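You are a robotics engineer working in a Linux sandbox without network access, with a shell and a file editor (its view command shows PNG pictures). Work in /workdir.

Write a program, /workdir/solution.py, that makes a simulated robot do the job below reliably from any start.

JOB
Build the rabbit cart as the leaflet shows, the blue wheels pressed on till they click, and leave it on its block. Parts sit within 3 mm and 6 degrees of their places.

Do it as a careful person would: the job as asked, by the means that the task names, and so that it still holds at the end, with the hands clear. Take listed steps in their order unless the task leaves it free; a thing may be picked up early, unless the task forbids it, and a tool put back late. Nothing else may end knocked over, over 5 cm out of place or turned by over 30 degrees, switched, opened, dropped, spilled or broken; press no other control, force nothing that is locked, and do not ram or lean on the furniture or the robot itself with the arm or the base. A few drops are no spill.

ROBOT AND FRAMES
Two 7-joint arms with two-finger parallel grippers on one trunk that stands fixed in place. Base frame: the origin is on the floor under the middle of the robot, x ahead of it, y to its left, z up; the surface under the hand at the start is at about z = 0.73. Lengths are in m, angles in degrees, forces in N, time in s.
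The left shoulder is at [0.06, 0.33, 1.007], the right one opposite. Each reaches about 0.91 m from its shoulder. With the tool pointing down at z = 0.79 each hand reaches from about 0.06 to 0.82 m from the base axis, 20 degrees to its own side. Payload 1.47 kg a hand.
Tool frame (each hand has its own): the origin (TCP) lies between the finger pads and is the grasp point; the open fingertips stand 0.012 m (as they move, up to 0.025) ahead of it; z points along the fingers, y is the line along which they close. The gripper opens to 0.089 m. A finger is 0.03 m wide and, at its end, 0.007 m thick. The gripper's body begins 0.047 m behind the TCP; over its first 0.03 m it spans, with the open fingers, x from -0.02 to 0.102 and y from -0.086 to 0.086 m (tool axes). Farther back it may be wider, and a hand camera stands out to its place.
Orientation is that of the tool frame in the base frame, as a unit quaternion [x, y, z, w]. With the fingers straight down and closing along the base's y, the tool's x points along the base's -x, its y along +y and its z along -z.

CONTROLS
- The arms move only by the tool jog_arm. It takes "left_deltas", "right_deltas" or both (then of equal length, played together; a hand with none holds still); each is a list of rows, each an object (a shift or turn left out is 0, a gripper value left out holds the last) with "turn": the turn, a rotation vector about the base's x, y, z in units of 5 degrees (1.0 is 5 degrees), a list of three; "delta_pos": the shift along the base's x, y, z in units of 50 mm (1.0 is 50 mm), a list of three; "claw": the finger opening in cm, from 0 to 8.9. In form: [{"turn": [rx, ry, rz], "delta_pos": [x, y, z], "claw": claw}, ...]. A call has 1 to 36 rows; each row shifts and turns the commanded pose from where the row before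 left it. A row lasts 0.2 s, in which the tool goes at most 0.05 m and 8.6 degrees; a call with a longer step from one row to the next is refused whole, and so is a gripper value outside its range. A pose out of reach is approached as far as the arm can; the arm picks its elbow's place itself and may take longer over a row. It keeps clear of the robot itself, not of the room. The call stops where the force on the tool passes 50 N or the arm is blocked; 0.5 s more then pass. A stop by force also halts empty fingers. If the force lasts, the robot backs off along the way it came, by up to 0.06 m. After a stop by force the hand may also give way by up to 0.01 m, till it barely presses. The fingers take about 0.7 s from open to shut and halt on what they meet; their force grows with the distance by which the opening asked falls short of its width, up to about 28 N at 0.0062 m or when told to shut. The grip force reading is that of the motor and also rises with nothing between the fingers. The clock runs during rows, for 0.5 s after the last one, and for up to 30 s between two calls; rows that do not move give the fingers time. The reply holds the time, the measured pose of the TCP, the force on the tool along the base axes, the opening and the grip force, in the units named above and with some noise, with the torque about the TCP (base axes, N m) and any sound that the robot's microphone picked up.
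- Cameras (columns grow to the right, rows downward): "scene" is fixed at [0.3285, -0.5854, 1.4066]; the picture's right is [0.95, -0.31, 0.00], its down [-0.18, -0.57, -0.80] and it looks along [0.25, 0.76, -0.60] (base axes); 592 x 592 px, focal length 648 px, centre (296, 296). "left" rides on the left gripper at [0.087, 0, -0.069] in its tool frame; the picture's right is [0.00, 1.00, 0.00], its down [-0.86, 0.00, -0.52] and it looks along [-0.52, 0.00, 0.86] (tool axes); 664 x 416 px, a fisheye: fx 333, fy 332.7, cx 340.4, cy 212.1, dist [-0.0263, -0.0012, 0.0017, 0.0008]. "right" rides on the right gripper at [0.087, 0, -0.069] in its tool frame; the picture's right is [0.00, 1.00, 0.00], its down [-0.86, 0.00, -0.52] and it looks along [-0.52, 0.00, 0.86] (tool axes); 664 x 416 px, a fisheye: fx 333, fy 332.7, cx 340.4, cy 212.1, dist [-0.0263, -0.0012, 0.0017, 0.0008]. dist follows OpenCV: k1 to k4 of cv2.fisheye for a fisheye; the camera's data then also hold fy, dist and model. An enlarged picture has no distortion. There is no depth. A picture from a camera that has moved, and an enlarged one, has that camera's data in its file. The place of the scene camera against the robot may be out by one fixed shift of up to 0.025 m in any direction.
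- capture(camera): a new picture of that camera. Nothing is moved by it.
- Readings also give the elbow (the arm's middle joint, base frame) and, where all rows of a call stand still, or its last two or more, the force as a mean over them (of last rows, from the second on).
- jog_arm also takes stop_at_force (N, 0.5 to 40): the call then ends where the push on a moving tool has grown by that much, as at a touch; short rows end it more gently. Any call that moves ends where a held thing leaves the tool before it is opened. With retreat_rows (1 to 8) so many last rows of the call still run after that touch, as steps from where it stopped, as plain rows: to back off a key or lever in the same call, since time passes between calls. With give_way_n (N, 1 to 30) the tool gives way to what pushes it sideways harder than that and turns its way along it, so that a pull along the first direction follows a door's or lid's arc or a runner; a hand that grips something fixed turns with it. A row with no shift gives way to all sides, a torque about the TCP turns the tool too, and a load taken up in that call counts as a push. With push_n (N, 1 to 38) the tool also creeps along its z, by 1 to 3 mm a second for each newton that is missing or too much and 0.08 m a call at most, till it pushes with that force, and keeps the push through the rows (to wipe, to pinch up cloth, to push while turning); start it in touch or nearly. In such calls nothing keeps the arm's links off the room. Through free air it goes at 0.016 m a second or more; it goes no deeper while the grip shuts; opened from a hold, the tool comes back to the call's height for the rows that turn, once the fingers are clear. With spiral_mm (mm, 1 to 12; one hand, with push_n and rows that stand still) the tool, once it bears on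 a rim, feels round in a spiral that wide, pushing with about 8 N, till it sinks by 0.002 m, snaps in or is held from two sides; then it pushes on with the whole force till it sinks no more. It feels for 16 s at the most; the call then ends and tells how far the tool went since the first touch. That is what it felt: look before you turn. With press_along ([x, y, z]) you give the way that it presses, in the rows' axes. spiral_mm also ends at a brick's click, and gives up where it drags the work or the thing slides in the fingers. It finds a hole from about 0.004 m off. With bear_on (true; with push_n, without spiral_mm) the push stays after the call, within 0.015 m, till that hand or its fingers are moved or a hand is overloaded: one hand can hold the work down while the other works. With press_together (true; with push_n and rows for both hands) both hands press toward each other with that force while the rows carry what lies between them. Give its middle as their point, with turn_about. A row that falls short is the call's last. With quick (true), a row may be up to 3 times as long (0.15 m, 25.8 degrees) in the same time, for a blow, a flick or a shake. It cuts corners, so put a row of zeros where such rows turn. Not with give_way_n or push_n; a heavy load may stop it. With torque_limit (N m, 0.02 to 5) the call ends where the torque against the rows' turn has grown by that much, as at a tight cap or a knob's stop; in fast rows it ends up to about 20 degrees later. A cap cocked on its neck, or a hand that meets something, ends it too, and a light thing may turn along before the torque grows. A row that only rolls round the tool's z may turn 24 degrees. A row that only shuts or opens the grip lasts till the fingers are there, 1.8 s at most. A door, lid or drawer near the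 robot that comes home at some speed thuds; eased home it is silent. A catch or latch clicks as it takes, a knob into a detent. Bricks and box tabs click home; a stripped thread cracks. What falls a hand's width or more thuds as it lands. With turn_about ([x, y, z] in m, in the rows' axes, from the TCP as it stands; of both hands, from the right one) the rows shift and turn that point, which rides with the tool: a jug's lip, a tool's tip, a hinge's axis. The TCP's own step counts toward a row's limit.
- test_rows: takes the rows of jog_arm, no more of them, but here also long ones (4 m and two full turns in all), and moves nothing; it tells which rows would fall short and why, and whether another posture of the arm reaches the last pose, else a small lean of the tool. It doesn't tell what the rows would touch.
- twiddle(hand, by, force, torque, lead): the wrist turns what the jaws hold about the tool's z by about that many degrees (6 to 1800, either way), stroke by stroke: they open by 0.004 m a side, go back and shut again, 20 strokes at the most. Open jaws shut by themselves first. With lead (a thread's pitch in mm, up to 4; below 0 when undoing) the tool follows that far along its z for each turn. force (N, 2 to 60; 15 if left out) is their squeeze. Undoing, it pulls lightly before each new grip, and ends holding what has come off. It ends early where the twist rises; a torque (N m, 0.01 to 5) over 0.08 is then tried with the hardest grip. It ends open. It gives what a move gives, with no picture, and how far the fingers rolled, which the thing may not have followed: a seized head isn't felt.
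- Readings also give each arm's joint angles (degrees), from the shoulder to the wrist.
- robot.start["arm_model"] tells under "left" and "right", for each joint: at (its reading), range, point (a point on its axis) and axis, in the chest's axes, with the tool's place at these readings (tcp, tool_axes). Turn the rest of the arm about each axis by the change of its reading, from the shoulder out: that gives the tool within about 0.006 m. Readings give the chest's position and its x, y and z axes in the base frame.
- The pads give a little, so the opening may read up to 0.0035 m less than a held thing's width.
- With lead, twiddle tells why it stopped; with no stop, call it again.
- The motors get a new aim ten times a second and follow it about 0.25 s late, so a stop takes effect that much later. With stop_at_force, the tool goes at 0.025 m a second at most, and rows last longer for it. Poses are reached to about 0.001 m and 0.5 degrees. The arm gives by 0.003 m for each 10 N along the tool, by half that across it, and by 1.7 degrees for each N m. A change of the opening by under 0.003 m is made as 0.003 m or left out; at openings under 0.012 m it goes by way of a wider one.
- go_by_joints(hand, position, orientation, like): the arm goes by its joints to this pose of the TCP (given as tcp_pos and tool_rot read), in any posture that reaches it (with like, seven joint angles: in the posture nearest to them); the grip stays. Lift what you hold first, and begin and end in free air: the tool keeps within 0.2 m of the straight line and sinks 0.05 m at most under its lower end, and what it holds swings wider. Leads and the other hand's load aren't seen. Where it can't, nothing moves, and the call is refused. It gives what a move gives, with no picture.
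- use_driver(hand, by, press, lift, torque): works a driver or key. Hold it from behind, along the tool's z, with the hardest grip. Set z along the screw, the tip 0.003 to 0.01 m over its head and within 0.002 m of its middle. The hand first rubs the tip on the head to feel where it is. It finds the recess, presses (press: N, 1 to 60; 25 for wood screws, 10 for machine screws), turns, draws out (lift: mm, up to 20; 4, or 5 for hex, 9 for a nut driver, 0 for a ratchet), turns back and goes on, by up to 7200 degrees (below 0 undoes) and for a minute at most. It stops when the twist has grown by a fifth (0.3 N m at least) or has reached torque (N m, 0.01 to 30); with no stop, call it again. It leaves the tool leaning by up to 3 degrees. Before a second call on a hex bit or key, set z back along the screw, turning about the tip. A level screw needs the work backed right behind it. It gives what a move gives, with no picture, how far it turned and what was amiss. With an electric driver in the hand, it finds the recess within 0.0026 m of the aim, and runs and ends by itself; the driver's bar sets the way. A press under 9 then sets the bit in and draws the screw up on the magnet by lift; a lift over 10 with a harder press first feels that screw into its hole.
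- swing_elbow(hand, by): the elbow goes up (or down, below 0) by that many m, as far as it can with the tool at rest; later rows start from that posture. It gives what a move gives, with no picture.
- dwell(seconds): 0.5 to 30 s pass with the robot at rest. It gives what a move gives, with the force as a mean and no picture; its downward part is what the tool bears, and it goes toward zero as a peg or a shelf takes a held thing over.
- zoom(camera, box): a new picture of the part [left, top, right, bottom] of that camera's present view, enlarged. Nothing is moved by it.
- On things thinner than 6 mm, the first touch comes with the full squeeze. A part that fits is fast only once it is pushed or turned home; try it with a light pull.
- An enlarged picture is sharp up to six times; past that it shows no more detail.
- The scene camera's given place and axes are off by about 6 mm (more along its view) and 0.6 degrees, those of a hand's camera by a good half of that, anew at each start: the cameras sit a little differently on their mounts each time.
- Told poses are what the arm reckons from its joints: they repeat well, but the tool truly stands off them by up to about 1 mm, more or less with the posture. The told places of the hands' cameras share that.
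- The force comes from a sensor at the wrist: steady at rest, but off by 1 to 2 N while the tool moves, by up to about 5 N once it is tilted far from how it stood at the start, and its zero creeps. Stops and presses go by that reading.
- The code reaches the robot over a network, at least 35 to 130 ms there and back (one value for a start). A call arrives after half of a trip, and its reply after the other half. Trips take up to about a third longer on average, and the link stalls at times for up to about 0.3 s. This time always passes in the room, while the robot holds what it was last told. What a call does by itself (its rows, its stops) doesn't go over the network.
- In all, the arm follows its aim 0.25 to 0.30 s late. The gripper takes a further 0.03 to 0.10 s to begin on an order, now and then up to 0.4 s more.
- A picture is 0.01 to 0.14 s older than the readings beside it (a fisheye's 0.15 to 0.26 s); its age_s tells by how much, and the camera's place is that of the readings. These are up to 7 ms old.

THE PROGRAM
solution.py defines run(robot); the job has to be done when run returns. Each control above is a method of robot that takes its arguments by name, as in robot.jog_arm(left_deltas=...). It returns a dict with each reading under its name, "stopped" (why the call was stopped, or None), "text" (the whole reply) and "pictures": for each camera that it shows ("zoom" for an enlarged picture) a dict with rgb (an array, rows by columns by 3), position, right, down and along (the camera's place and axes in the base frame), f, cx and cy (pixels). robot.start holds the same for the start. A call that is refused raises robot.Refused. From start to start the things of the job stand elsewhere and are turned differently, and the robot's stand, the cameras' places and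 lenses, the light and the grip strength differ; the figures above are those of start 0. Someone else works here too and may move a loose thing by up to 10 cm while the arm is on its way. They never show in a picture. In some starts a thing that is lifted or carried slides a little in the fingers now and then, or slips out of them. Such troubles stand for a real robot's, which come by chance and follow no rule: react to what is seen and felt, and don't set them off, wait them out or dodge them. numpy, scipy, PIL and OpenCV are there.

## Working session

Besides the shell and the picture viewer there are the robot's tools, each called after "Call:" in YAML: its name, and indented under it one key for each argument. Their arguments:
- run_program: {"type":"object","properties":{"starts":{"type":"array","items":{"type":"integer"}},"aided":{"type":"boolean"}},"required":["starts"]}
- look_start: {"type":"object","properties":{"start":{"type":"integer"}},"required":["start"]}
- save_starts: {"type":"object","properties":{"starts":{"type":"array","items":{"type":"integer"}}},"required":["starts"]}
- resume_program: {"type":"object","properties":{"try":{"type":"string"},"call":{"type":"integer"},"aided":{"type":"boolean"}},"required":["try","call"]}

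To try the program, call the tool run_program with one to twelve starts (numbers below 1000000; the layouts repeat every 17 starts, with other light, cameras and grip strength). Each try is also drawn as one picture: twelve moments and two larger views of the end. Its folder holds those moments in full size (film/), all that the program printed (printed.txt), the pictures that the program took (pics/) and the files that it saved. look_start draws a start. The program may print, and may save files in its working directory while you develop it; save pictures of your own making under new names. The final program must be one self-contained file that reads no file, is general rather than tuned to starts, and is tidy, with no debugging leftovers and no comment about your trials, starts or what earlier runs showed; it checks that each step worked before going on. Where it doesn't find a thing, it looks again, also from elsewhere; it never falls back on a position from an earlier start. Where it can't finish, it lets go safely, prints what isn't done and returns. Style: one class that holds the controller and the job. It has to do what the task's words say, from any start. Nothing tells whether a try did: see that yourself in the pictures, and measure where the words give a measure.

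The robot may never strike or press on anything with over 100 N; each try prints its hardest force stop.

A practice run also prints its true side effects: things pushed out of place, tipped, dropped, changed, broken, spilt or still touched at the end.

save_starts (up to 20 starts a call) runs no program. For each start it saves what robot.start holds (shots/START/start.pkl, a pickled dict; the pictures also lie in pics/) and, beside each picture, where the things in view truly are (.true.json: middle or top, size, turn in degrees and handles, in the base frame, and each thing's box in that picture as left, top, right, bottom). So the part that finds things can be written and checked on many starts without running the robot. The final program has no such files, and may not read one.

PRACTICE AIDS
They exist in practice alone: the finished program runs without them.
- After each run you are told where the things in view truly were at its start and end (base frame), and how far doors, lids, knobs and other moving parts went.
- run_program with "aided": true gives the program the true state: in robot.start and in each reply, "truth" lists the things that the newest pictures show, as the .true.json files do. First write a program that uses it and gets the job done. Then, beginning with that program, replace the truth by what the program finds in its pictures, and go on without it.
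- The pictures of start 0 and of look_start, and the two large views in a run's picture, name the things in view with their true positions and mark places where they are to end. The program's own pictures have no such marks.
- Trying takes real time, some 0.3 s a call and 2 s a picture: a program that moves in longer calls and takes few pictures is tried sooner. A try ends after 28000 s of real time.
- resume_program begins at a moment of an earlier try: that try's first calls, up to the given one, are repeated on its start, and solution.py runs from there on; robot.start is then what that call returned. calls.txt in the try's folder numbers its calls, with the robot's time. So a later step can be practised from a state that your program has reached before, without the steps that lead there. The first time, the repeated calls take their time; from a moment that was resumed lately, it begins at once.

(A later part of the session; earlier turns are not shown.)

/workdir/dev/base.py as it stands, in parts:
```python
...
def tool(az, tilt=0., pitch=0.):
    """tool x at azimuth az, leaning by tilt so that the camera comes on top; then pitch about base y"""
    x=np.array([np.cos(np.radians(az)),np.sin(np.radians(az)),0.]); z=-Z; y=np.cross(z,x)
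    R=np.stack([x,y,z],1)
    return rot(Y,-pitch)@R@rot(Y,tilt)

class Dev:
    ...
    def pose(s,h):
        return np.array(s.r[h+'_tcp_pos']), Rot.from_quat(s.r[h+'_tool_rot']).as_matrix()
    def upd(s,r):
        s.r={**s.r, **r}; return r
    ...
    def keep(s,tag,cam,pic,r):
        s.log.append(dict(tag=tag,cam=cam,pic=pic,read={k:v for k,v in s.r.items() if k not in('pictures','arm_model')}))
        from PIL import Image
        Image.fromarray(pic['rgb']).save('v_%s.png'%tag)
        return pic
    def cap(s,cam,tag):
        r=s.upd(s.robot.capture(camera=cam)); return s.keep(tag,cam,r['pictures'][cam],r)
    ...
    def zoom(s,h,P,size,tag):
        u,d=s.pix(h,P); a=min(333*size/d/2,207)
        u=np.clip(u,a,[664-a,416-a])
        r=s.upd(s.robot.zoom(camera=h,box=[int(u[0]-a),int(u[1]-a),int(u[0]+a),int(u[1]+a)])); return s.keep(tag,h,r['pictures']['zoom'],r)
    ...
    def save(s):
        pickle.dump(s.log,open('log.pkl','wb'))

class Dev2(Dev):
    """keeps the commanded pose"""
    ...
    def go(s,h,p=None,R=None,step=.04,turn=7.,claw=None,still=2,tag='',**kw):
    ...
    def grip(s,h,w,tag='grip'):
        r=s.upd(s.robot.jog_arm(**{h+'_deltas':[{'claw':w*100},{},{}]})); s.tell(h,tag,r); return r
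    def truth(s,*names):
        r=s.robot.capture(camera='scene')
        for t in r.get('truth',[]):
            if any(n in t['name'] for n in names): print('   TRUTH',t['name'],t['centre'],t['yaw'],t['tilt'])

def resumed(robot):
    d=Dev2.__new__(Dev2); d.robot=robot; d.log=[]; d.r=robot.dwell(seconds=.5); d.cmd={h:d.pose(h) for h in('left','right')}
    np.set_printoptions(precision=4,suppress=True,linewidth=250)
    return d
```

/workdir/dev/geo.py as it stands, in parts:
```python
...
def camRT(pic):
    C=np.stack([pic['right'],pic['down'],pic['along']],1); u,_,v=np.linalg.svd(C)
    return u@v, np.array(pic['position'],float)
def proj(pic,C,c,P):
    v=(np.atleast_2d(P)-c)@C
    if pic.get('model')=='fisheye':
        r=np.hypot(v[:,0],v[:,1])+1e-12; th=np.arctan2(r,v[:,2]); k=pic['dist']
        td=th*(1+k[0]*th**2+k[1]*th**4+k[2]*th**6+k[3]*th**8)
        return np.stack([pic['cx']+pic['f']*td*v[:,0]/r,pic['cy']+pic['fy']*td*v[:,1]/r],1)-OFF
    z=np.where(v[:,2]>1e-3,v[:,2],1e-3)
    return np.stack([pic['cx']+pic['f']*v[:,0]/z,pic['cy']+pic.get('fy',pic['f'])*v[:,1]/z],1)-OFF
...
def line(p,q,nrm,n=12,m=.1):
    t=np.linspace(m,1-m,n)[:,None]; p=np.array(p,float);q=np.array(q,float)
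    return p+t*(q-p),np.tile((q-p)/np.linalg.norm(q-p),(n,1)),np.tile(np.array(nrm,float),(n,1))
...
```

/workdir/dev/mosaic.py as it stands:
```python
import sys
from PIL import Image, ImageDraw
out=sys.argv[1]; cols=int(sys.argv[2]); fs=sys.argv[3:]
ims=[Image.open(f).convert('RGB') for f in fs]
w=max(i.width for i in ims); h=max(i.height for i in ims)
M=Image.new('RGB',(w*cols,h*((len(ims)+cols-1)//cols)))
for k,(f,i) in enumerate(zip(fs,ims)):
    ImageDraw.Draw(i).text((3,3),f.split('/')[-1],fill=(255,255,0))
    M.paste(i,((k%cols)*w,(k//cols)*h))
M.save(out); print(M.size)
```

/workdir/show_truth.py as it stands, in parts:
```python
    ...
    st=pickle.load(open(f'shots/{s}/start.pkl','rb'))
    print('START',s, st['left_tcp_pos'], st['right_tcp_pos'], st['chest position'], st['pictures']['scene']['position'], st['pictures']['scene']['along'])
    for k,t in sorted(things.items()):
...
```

```bash
cd /workdir
cat > dev/e12.py <<'EOF'
def run(robot):
    d=Dev2(robot)
    try:
        d.go('left',[.45,.3,1.0],tool(-90,45)); d.go('left',[.5,.24,.93],tool(-90,90))
        P=np.array([.5,-.08,.90])
        d.go('right',P,tool(180),claw=.064); 
        d.zoom('left',P+[0,0,.08],.36,'side'); d.zoom('left',P+[0,0,.03],.2,'sidez'); d.cap('left','sidec')
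        d.go('right',P,tool(90)); d.zoom('left',P+[0,0,.08],.36,'front64'); d.zoom('left',P+[0,0,.02],.2,'front64z')
        d.grip('right',0); d.zoom('left',P+[0,0,.02],.2,'front0z')
        d.grip('right',.089); d.zoom('left',P+[0,0,.02],.2,'front89z')
        d.go('right',P,tool(0),claw=.064); d.go('right',P,tool(-90)); d.zoom('left',P+[0,0,.08],.36,'back')
        d.go('right',P,tool(0)); d.zoom('left',P+[0,0,.08],.36,'side2'); 
        d.go('left',[.5,.24,1.05]); d.zoom('left',P+[0,0,.2],.4,'side3');
    finally:
        d.save()
EOF
cat dev/base.py dev/e12.py > solution.py
```

```text
(no output)
```

Call:
run_program:
  starts: [0]
  aided: true

```text
start 0: the program ran to its end; ended at 32 s after 20 calls; force stops 0; side effects: none; picture: runs/014_start0/film.png
truly, at the start (base frame, m): red wheel axle middle [0.51, 0.255, 0.775], turned 90.0 degrees; wooden carrot middle [0.6, -0.19, 0.787], turned -90.0 degrees; red wheel axle middle [0.51, 0.11, 0.775], turned 90.0 degrees; wooden carrot middle [0.675, -0.19, 0.787], turned -90.0 degrees; rabbit driver middle [0.511, -0.145, 0.796], turned -90.0 degrees; blue wheel middle [0.51, -0.011, 0.775], turned -64.0 degrees; blue wheel middle [0.51, -0.076, 0.775], turned -64.0 degrees; cart body middle [0.66, 0.05, 0.798], turned -90.0 degrees; cart board middle [0.615, 0.05, 0.757], turned -90.0 degrees
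truly, at the end (base frame, m): red wheel axle middle [0.51, 0.255, 0.775], turned 90.0 degrees; wooden carrot middle [0.6, -0.19, 0.787], turned -90.0 degrees; red wheel axle middle [0.51, 0.11, 0.775], turned 90.0 degrees; wooden carrot middle [0.675, -0.19, 0.787], turned -90.0 degrees; rabbit driver middle [0.511, -0.145, 0.796], turned -90.0 degrees; blue wheel middle [0.51, -0.011, 0.775], turned -64.0 degrees; blue wheel middle [0.51, -0.076, 0.775], turned -64.0 degrees; cart body middle [0.66, 0.05, 0.798], turned -90.0 degrees; cart board middle [0.615, 0.05, 0.757], turned -90.0 degrees
 l t 4.0 [0.4503 0.2999 0.9999] e [ 0.3 -0.1 -0.1] [-0.1  0.1  0.1] F [2.6, -3.5, -0.3] w 0.0888 0.0  
 l t 6.5 [0.5001 0.2398 0.93  ] e [ 0.1 -0.2  0. ] [-0. -0. -0.] F [4.9, -5.2, 0.2] w 0.0888 0.1  
 r t 8.3 [ 0.4995 -0.081   0.9002] e [-0.5 -1.   0.2] [0. 0. 0.] F [0.1, 0.1, -0.3] w 0.0639 0.1  
 r t 13.1 [ 0.4997 -0.0805  0.9   ] e [-0.3 -0.5  0. ] [0.  0.2 0.2] F [0.1, -0.1, -0.2] w 0.0639 0.1  
grip r t 15.7 [ 0.4997 -0.0805  0.9   ] e [-0.3 -0.5  0. ] [0.  0.2 0.2] F [0.0, -0.2, -0.3] w 0.0 22.8  
grip r t 18.0 [ 0.4997 -0.0805  0.9   ] e [-0.3 -0.5  0. ] [0.  0.2 0.2] F [0.0, -0.1, -0.3] w 0.0888 0.1  
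 r t 22.0 [ 0.5002 -0.0809  0.9001] e [ 0.2 -0.9  0.1] [0.2 0.  0.1] F [-0.1, -0.2, -0.2] w 0.0636 0.3  
 r t 25.6 [ 0.5    -0.0808  0.8999] e [ 0.  -0.8 -0.1] [0.1 0.1 0.3] F [-0.1, 0.0, 0.0] w 0.0636 0.1  
 r t 29.7 [ 0.4997 -0.0806  0.8998] e [-0.3 -0.6 -0.2] [0.  0.1 0.2] F [0.0, 0.2, -0.1] w 0.0636 0.0  
 l t 31.8 [0.4999 0.2392 1.0504] e [-0.1 -0.8  0.4] [-0. -0. -0.] F [5.0, -5.2, -0.1] w 0.0888 0.0
```

```bash
cd /workdir; cat > dev/a3.py <<'EOF'
import sys; sys.path.insert(0,'dev')
from geo import *
log=pickle.load(open('runs/014_start0/log.pkl','rb'))
ims=[]
for e in log:
    if e['tag'] not in('side','front64','front0z','front89z','side2','side3'): continue
    pic=e['pic']; C,c=camRT(pic); RL=Rot.from_quat(e['read']['left_tool_rot']).as_matrix()
    c=c+RL@np.array([-2.0,-.05,-4.15])/1000; C=Rot.from_rotvec(np.radians(RL@np.array([-.2,.14,.25]))).as_matrix()@C
    R=Rot.from_quat(e['read']['right_tool_rot']).as_matrix();p=np.array(e['read']['right_tcp_pos'])
    ax=0 if 'side' in e['tag'] else 1
    S=.0005 if e['tag'][-1]!='z' else .0003; z0=-.29 if e['tag'][-1]!='z' else -.16
    if e['tag']=='side3': z0=-.33;S=.0005
    a,b=np.meshgrid((np.arange(660)-330)*S,z0+np.arange(660)*S)
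    P=p+a.reshape(-1,1)*R[:,ax]+b.reshape(-1,1)*R[:,2]
    u=proj(pic,C,c,P).reshape(660,660,2).astype(np.float32)
    im=cv2.remap(pic['rgb'],u[...,0],u[...,1],cv2.INTER_LINEAR); im=(255*(im/255.)**.7).astype(np.uint8)
    for k in range(-16,17,2):
        x=int(330+k*.01/S); cv2.line(im,(x,0),(x,660),(0,255,255) if k else (255,0,0),1); cv2.putText(im,str(k*10),(x+1,10),0,.3,(255,0,0))
    for k in range(-34,5,2):
        y=int((k*.01-z0)/S); cv2.line(im,(0,y),(660,y),(0,255,255) if k else (255,0,0),1); cv2.putText(im,str(k*10),(0,y-1),0,.35,(255,0,0))
    ims.append(im)
cv2.imwrite('pics/m1.png',np.vstack([np.hstack(ims[:3]),np.hstack(ims[3:])])[...,::-1])
EOF
python3 dev/a3.py
```

```text
(no output)
```

View /workdir/pics/m1.png

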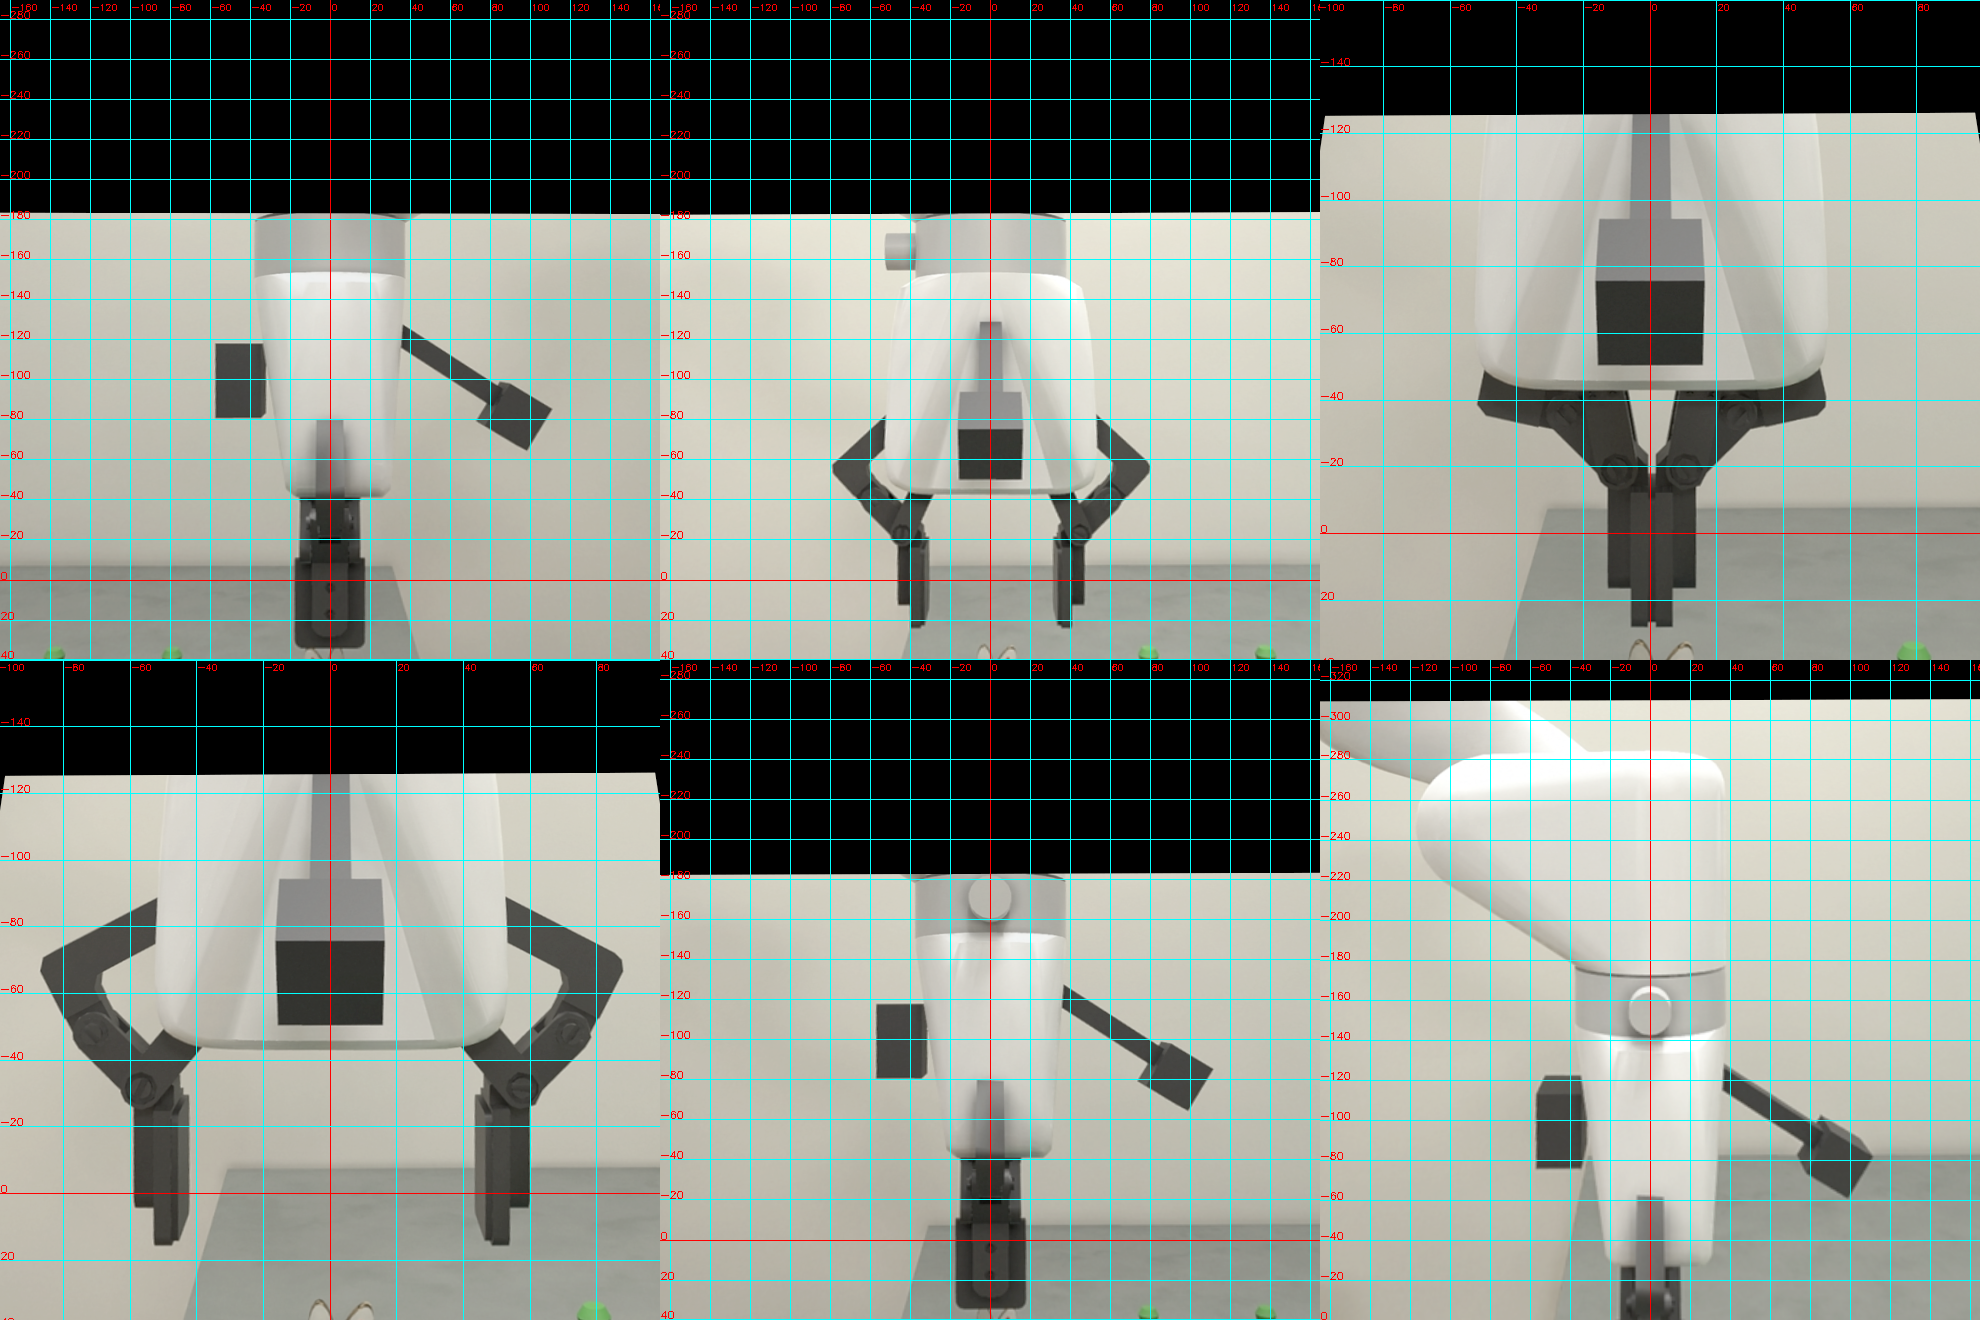

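```bash
cd /workdir
ls shots/1/pics; python3 - <<'EOF'
from PIL import Image
import glob
M=Image.new('RGB',(2000,1600))
for s in range(17):
    im=Image.open(glob.glob(f'shots/{s}/pics/*scene.png')[0]).resize((400,400))
    M.paste(im,((s%5)*400,(s//5)*400))
M.save('pics/m1.png')
EOF
```

```text
000_left.json
000_left.png
000_left.true.json
000_right.json
000_right.png
000_right.true.json
000_scene.json
000_scene.png
000_scene.true.json
```

View /workdir/pics/m1.png

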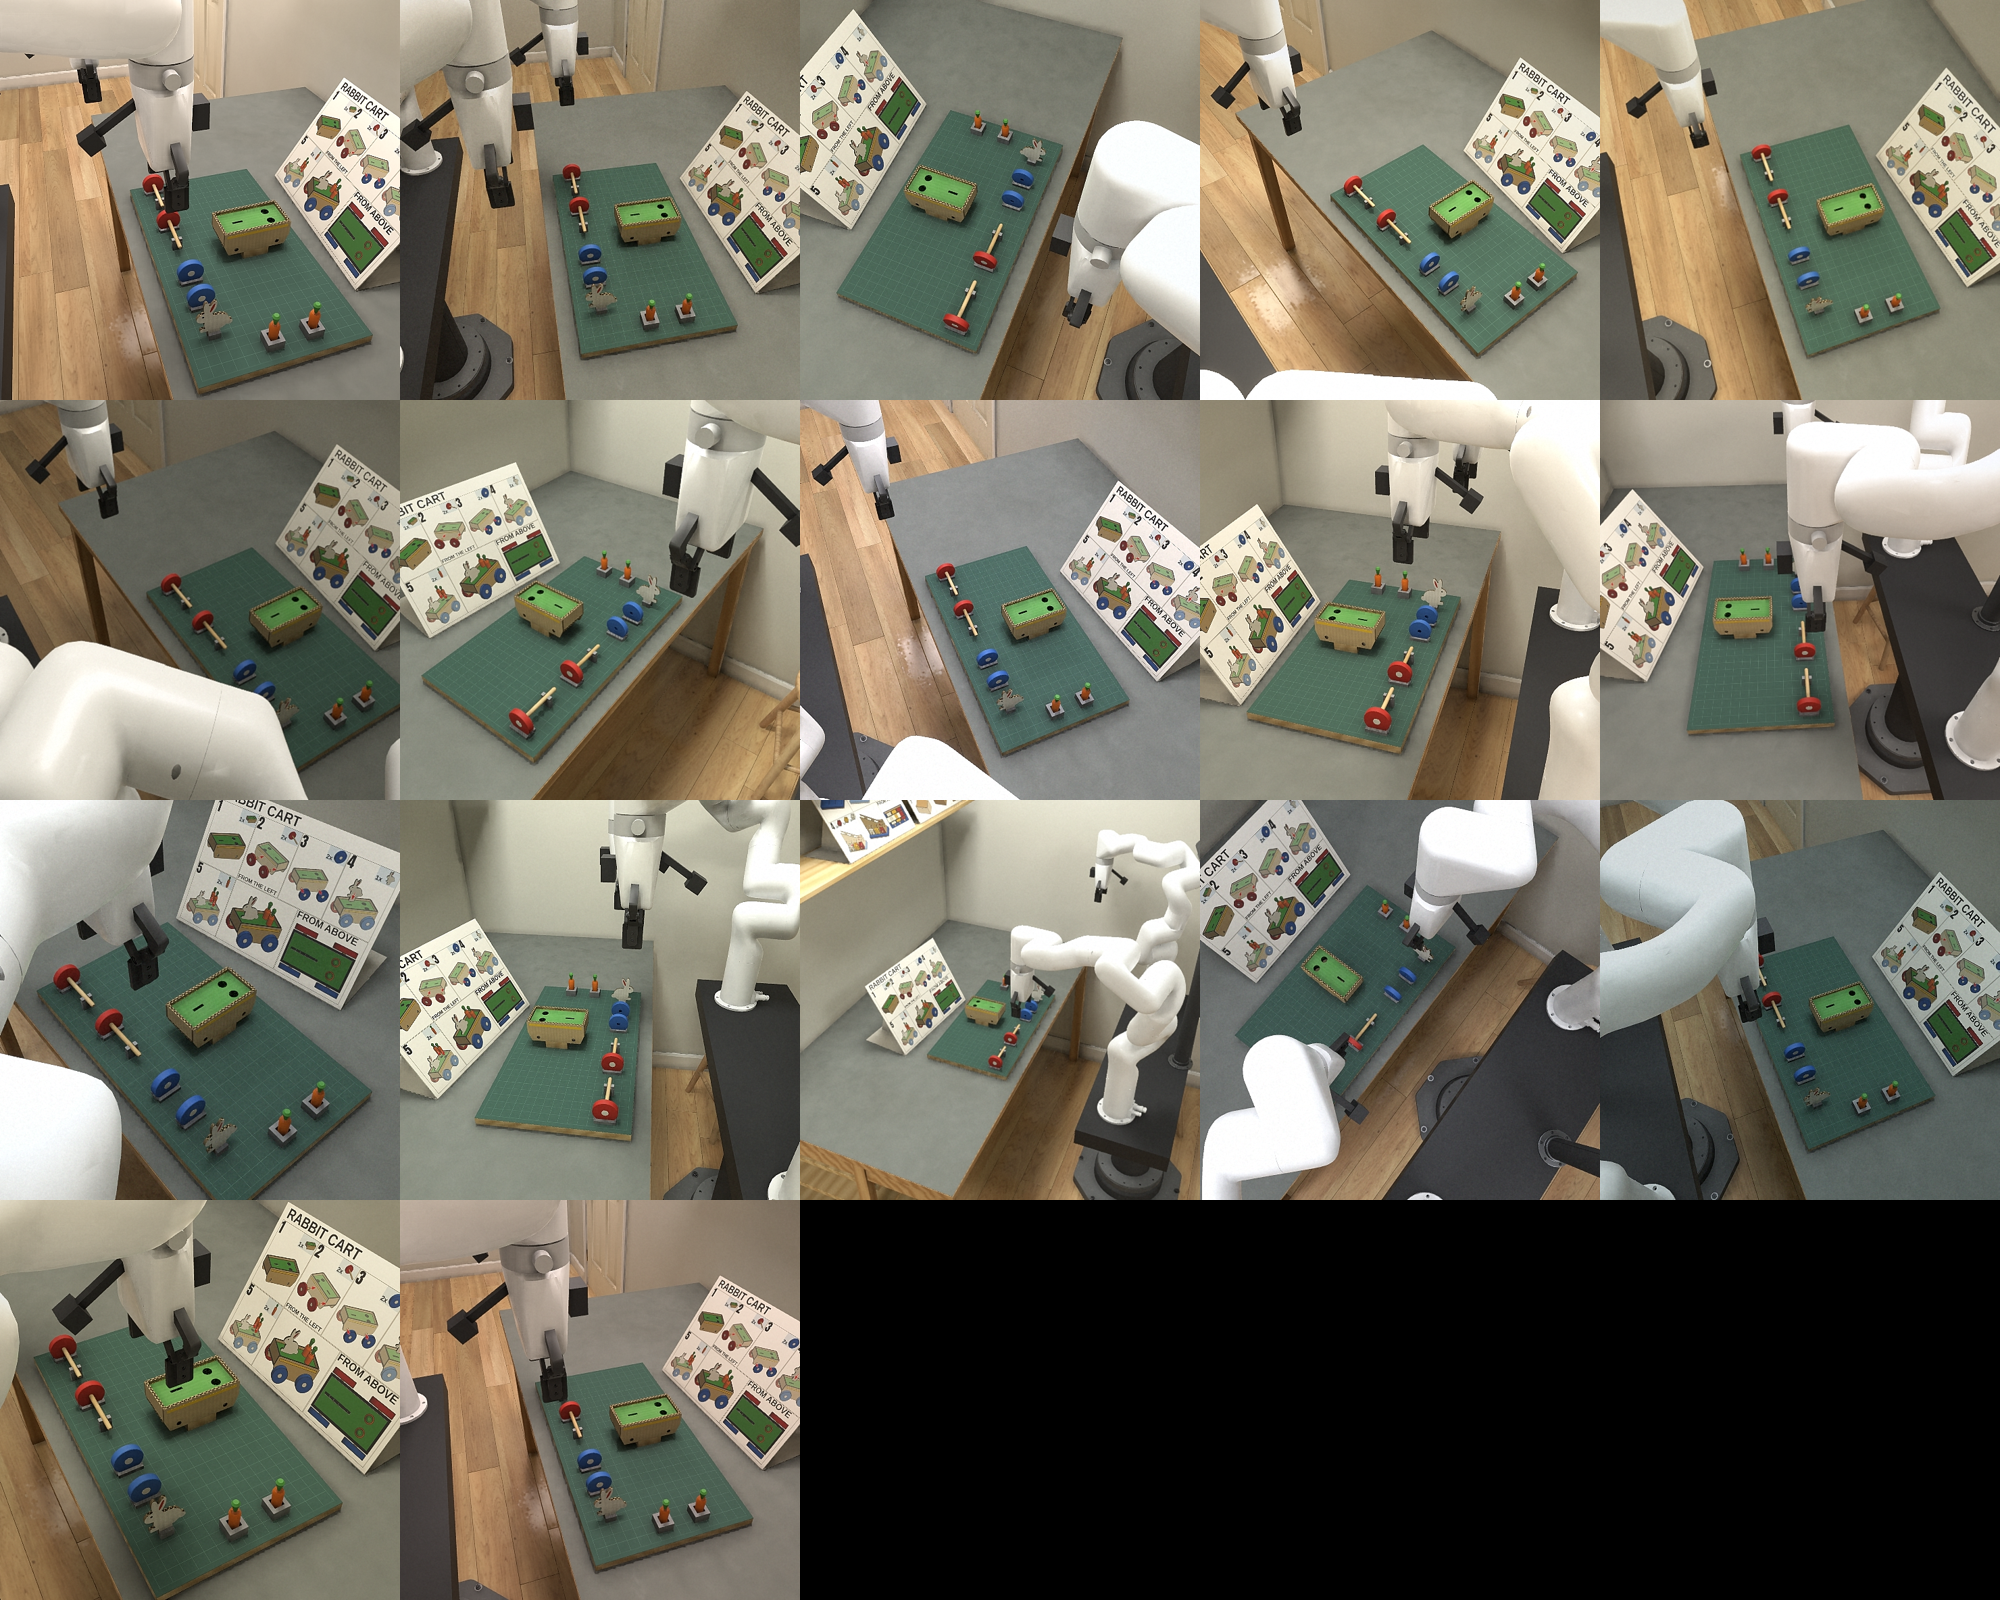

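```bash
cd /workdir; cut -c1-100 runs/011_start0/calls.txt | sed -n 22,36p; cat > dev/e13.py <<'EOF'
def run(robot):
    d=resumed(robot)
    try:
        B=np.array([.66,.05,0]); S=B+[-.03,0,.82]
        def jog(dp=(0,0,0),w=(0,0,0),n=1,still=2,**kw):
            r=d.upd(robot.jog_arm(right_deltas=[{'delta_pos':list(np.array(dp)/50/n),'turn':list(np.array(w)/5/n)}]*n+[{}]*still,**kw))
            p,R=d.pose('right'); return np.round(p*1000,1),np.round(np.degrees(Rot.from_matrix(R@tool(180).T).as_rotvec()),2),r['right_force'],(r['stopped'] or '')[:20]
        print('y up',[jog((0,.2,0))[0][1] for i in range(12)])
        print('y dn',[jog((0,-.2,0))[0][1] for i in range(12)])
        print('rot',[ (lambda o:(o[1][0],o[0][1]))(jog(w=(.1,0,0))) for i in range(10)])
        print('rot',[ (lambda o:(o[1][0],o[0][1]))(jog(w=(-.1,0,0))) for i in range(10)])
        for k,dy in enumerate([1,1,-3,-1]):
            print('at',jog((0,dy,0))); print(jog((0,0,-6),n=3)); 
            for i in range(6): print('   ',jog((0,0,-1)))
            d.zoom('left',S,.05,'L%d'%k); d.truth('body')
            print(jog((0,0,12),n=4))
    finally:
        d.save()
EOF
cat dev/base.py dev/e13.py > solution.py
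```

```text
22 29.6 s capture
23 31.8 s jog_arm
24 36.0 s jog_arm
25 37.6 s jog_arm
26 37.7 s zoom
27 38.2 s zoom
28 38.6 s zoom
29 39.0 s zoom
30 39.4 s zoom
31 41.9 s jog_arm
32 42.0 s zoom
33 42.4 s capture
34 45.7 s jog_arm
35 45.8 s zoom
36 46.2 s capture
```

Call:
resume_program:
  try: "runs/011_start0"
  call: 28
  aided: true

```text
start 0: the program ran to its end; ended at 143 s after 89 calls; force stops 0; side effects: cart rabbit is still touched; picture: runs/015_start0/film.png
truly, at the start (base frame, m): red wheel axle middle [0.51, 0.255, 0.775], turned 90.0 degrees; wooden carrot middle [0.6, -0.19, 0.787], turned -90.0 degrees; red wheel axle middle [0.51, 0.11, 0.775], turned 90.0 degrees; wooden carrot middle [0.675, -0.19, 0.787], turned -90.0 degrees; rabbit driver middle [0.511, -0.145, 0.796], turned -90.0 degrees; blue wheel middle [0.51, -0.011, 0.775], turned -64.0 degrees; blue wheel middle [0.51, -0.076, 0.775], turned -64.0 degrees; cart body middle [0.66, 0.05, 0.798], turned -90.0 degrees; cart board middle [0.615, 0.05, 0.757], turned -90.0 degrees
truly, at the end (base frame, m): red wheel axle middle [0.51, 0.255, 0.775], turned 90.0 degrees; wooden carrot middle [0.6, -0.19, 0.787], turned -90.0 degrees; red wheel axle middle [0.51, 0.11, 0.775], turned 90.0 degrees; wooden carrot middle [0.675, -0.19, 0.787], turned -90.0 degrees; rabbit driver middle [0.631, 0.049, 0.875], turned -90.0 degrees; blue wheel middle [0.51, -0.011, 0.775], turned -64.0 degrees; blue wheel middle [0.51, -0.076, 0.775], turned -64.0 degrees; cart body middle [0.66, 0.051, 0.798], turned -90.0 degrees; cart board middle [0.615, 0.05, 0.757], turned -90.0 degrees; cart leaflet middle [0.926, 0.081, 0.863], turned -94.0 degrees
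 0.0, -0.2], '')
at (array([629. ,  52.3, 890.4]), array([-0.  , -0.11, -0.11]), [-0.2, -0.1, 0.1], '')
(array([628.8,  52.2, 884.6]), array([-0.  , -0.11, -0.23]), [-0.3, -0.1, 0.0], '')
    (array([628.7,  52. , 883.4]), array([-0.  , -0.11, -0.11]), [-0.3, -0.2, 0.1], '')
    (array([628.9,  51.9, 882.6]), array([-0.  , -0.11, -0.11]), [-0.1, 0.0, 0.3], '')
    (array([628.9,  51.9, 882.6]), array([-0.  , -0.11, -0.11]), [-0.5, -0.2, 2.1], '')
    (array([628.7,  51.9, 882.3]), array([-0.  , -0.11, -0.11]), [-0.9, -0.3, 3.5], '')
    (array([628.7,  51.9, 882.2]), array([-0.  , -0.11, -0.11]), [-0.8, -0.2, 3.7], '')
    (array([628.7,  52. , 882.2]), array([-0.  , -0.11, -0.11]), [-1.0, -0.5, 5.1], '')
   TRUTH cart body [0.66, 0.05, 0.798] -90.0 0
(array([628.1,  52.7, 890.7]), array([-0.  , -0.11, -0.11]), [-0.5, 0.0, -0.3], '')
at (array([628.3,  49.4, 890.9]), array([-0.  , -0.11, -0.11]), [-0.4, 0.0, -0.1], '')
(array([628.4,  49.2, 884.8]), array([-0.  , -0.11, -0.11]), [-0.3, -0.1, 0.1], '')
    (array([628.5,  49.3, 883.8]), array([-0.  , -0.11, -0.11]), [-0.4, 0.2, -0.1], '')
    (array([628.4,  49.5, 882.6]), array([-0.  , -0.11, -0.11]), [-0.4, 0.2, -0.1], '')
    (array([628.5,  49.6, 882.5]), array([-0.  , -0.23, -0.11]), [-0.3, -0.1, 1.6], '')
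    (array([628.4,  49.7, 882.1]), array([-0.11, -0.11, -0.11]), [-1.0, 0.0, 3.8], '')
    (array([628.4,  49.7, 882.1]), array([-0.  , -0.11, -0.11]), [-1.0, -0.4, 4.1], '')
    (array([628.4,  49.6, 882.1]), array([-0.  , -0.11, -0.11]), [-1.4, -0.6, 5.4], '')
   TRUTH cart body [0.66, 0.05, 0.798] -90.0 0
(array([628.3,  49.5, 891. ]), array([-0.  , -0.11, -0.11]), [-0.2, 0.0, 0.0], '')
at (array([628.9,  48.2, 891. ]), array([-0.  , -0.11, -0.11]), [-0.4, 0.0, 0.0], '')
(array([628.9,  47.8, 884.6]), array([-0.  , -0.11, -0.23]), [-0.5, -0.1, -0.1], '')
    (array([628.9,  47.9, 883.7]), array([-0.  , -0.11, -0.23]), [-0.5, 0.0, 0.0], '')
    (array([628.5,  47.8, 882.7]), array([-0.  , -0.11, -0.23]), [-0.6, 0.1, 0.0], '')
    (array([628.6,  47.9, 882.6]), array([-0.  , -0.23, -0.11]), [-0.3, 0.0, 1.8], '')
    (array([628.5,  47.9, 882.3]), array([-0.  , -0.11, -0.11]), [-1.1, -0.2, 3.3], '')
    (array([628.6,  48. , 882.3]), array([-0.  , -0.11, -0.23]), [-1.0, -0.2, 3.5], '')
    (array([628.6,  48. , 882.2]), array([-0.  , -0.11, -0.23]), [-1.1, -0.5, 4.4], '')
   TRUTH cart body [0.66, 0.051, 0.798] -90.0 0
(array([628.6,  48.6, 890.9]), array([-0.  , -0.11, -0.11]), [0.0, 0.0, 0.0], '')
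```

```bash
cd /workdir; sed 's/np.float64//g; s/array//g' runs/015_start0/printed.txt | head -14;  R=runs/015_start0; python3 dev/mosaic.py pics/m1.png 4 $R/v_L0.png $R/v_L1.png $R/v_L2.png $R/v_L3.png; python3 -c "
from PIL import Image
im=Image.open('pics/m1.png'); im.crop((0,150,2656,450)).resize((1992,225)).save('pics/m1.png')"
```

```text
y up [(50.3), (51.1), (51.1), (51.1), (51.1), (51.1), (52.3), (52.3), (52.3), (52.3), (52.3), (52.3)]
y dn [(52.3), (52.3), (52.3), (52.3), (52.3), (52.3), (51.2), (51.2), (51.1), (51.1), (51.1), (49.9)]
rot [((-0.0), (49.9)), ((-0.0), (49.9)), ((-0.0), (49.9)), ((0.57), (50.3)), ((0.57), (50.3)), ((0.57), (50.3)), ((0.57), (50.3)), ((0.57), (50.3)), ((0.57), (50.3)), ((1.15), (50.2))]
rot [((1.15), (50.2)), ((1.15), (50.2)), ((0.57), (50.2)), ((0.57), (50.2)), ((0.57), (50.2)), ((0.57), (50.2)), ((0.57), (50.2)), ((-0.0), (50.3)), ((-0.0), (50.4)), ((-0.0), (50.4))]
at (([628.6,  51.4, 890.6]), ([-0.  , -0.11, -0.11]), [-0.2, -0.2, 0.1], '')
(([628.9,  51.2, 884.6]), ([-0.  , -0.11, -0.11]), [-0.2, -0.1, -0.1], '')
    (([628.9,  51.3, 883.6]), ([-0.  , -0.11, -0.11]), [-0.2, 0.1, 0.1], '')
    (([628.8,  51.3, 882.4]), ([-0.  , -0.11, -0.11]), [-0.2, 0.0, -0.1], '')
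    (([628.9,  51.3, 882.3]), ([-0.  , -0.23, -0.11]), [-0.2, 0.1, 1.8], '')
    (([628.7,  51.4, 881.9]), ([-0.  , -0.11, -0.11]), [-1.0, -0.1, 3.8], '')
    (([628.7,  51.4, 881.9]), ([-0.  , -0.11, -0.11]), [-0.9, -0.1, 4.1], '')
    (([629. ,  51.4, 881.9]), ([-0.  , -0.11, -0.11]), [-1.2, -0.6, 5.0], '')
   TRUTH cart body [0.66, 0.05, 0.798] -90.0 0
(([628.3,  51.3, 890.6]), ([-0.  , -0.11, -0.11]), [-0.2, 0.0, -0.2], '')
(2656, 664)
```

View /workdir/pics/m1.png

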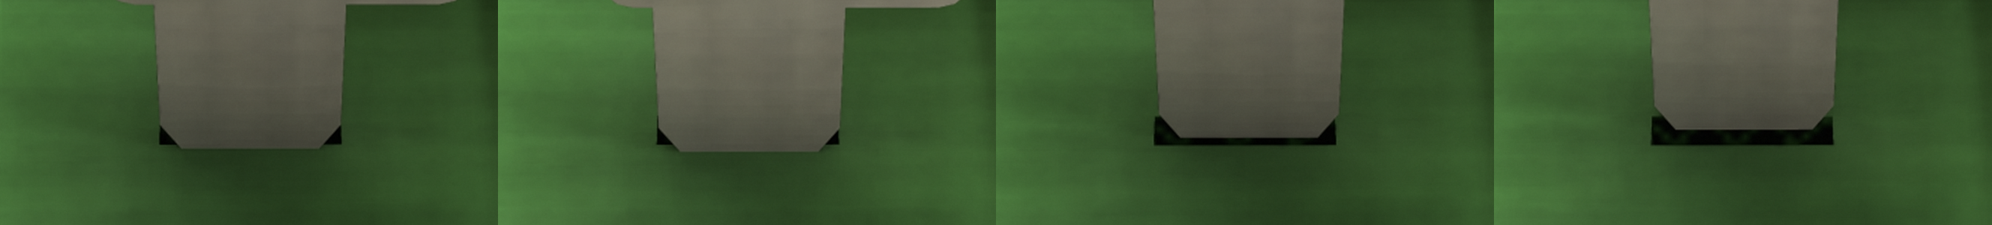

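```bash
cd /workdir
cat > dev/e14.py <<'EOF'
def run(robot):
    d=Dev2(robot); d.tell=lambda *a:None
    d.keep=lambda tag,cam,pic,r:(d.log.append(dict(tag=tag,cam=cam,pic=pic,read={k:v for k,v in d.r.items() if k not in('pictures','arm_model')})),pic)[1]
    try:
        for h,R in(('right',tool(90,40)),('left',tool(-90,40))):
            d.upd(robot.go_by_joints(hand=h,position=[.5,.25 if h=='left' else -.3,1.0],orientation=list(Rot.from_matrix(R).as_quat()),like=[15,35,0,85,40,70,-90] if h=='right' else [-15,35,0,85,-40,70,90])); d.cmd[h]=d.pose(h)
        T=robot.capture(camera='right')['truth']+robot.capture(camera='left')['truth']
        B=np.array([t['centre'] for t in T if t['name']=='cart body'][0])*[1,1,0]; print('B',B)
        def full(h,tag):
            r=d.upd(robot.zoom(camera=h,box=[0,0,664,416])); p=d.keep(tag,h,r['pictures']['zoom'],r); return p
        d.go('left',B+[-.13,.02,1.02],tool(0,31)); p=full('left','Ltop'); print(p['rgb'].shape,p['f'],p['cx'],p['cy'],p.get('fy'),p.get('model'))
        d.go('left',B+[-.12,.22,.92],tool(-90,45),claw=.04); full('left','Lmid'); d.zoom('left',d.pose('left')[0]+d.pose('left')[1]@[0,0,.01],.1,'Lfing')
        d.go('left',B+[-.15,.27,.84],tool(-90,40),claw=.064); d.zoom('left',B+[-.15,.21,.775],.18,'Laxle')
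        d.go('left',B+[-.1,.2,.9]); d.go('left',B+[-.02,.15,.80],tool(-90,40,10)); d.zoom('left',B+[0,.05,.79],.2,'Lbody')
        d.go('left',B+[-.12,.1,.92],tool(-90,60)); d.go('left',B+[-.15,-.02,.88]); d.zoom('left',B+[-.15,-.17,.79],.16,'Lrab')
        d.go('left',B+[-.15,.25,1.0])
        d.go('right',B+[-.12,-.25,.92],tool(90,45),claw=.04); full('right','Rmid'); d.zoom('right',d.pose('right')[0]+d.pose('right')[1]@[0,0,.01],.1,'Rfing')
        d.go('right',B+[-.12,-.33,.88],tool(90,60),claw=.089); d.zoom('right',B+[-.09,-.2,.79],.25,'Rrab')
        d.go('right',B+[-.12,-.2,.93],tool(90,30));d.go('right',B+[-.03,-.12,.82],tool(90,30,10),claw=.064); d.zoom('right',B+[0,-.03,.79],.2,'Rbody')
        d.go('right',B+[-.12,-.12,.9]);d.go('right',B+[-.15,-.13,.88],tool(90,20)); d.zoom('right',B+[-.15,-.1,.775],.16,'Rblue')
    finally:
        d.log.append(dict(tag='B',B=B)); d.save()
EOF
cat dev/base.py dev/e14.py > solution.py
```

```text
(no output)
```

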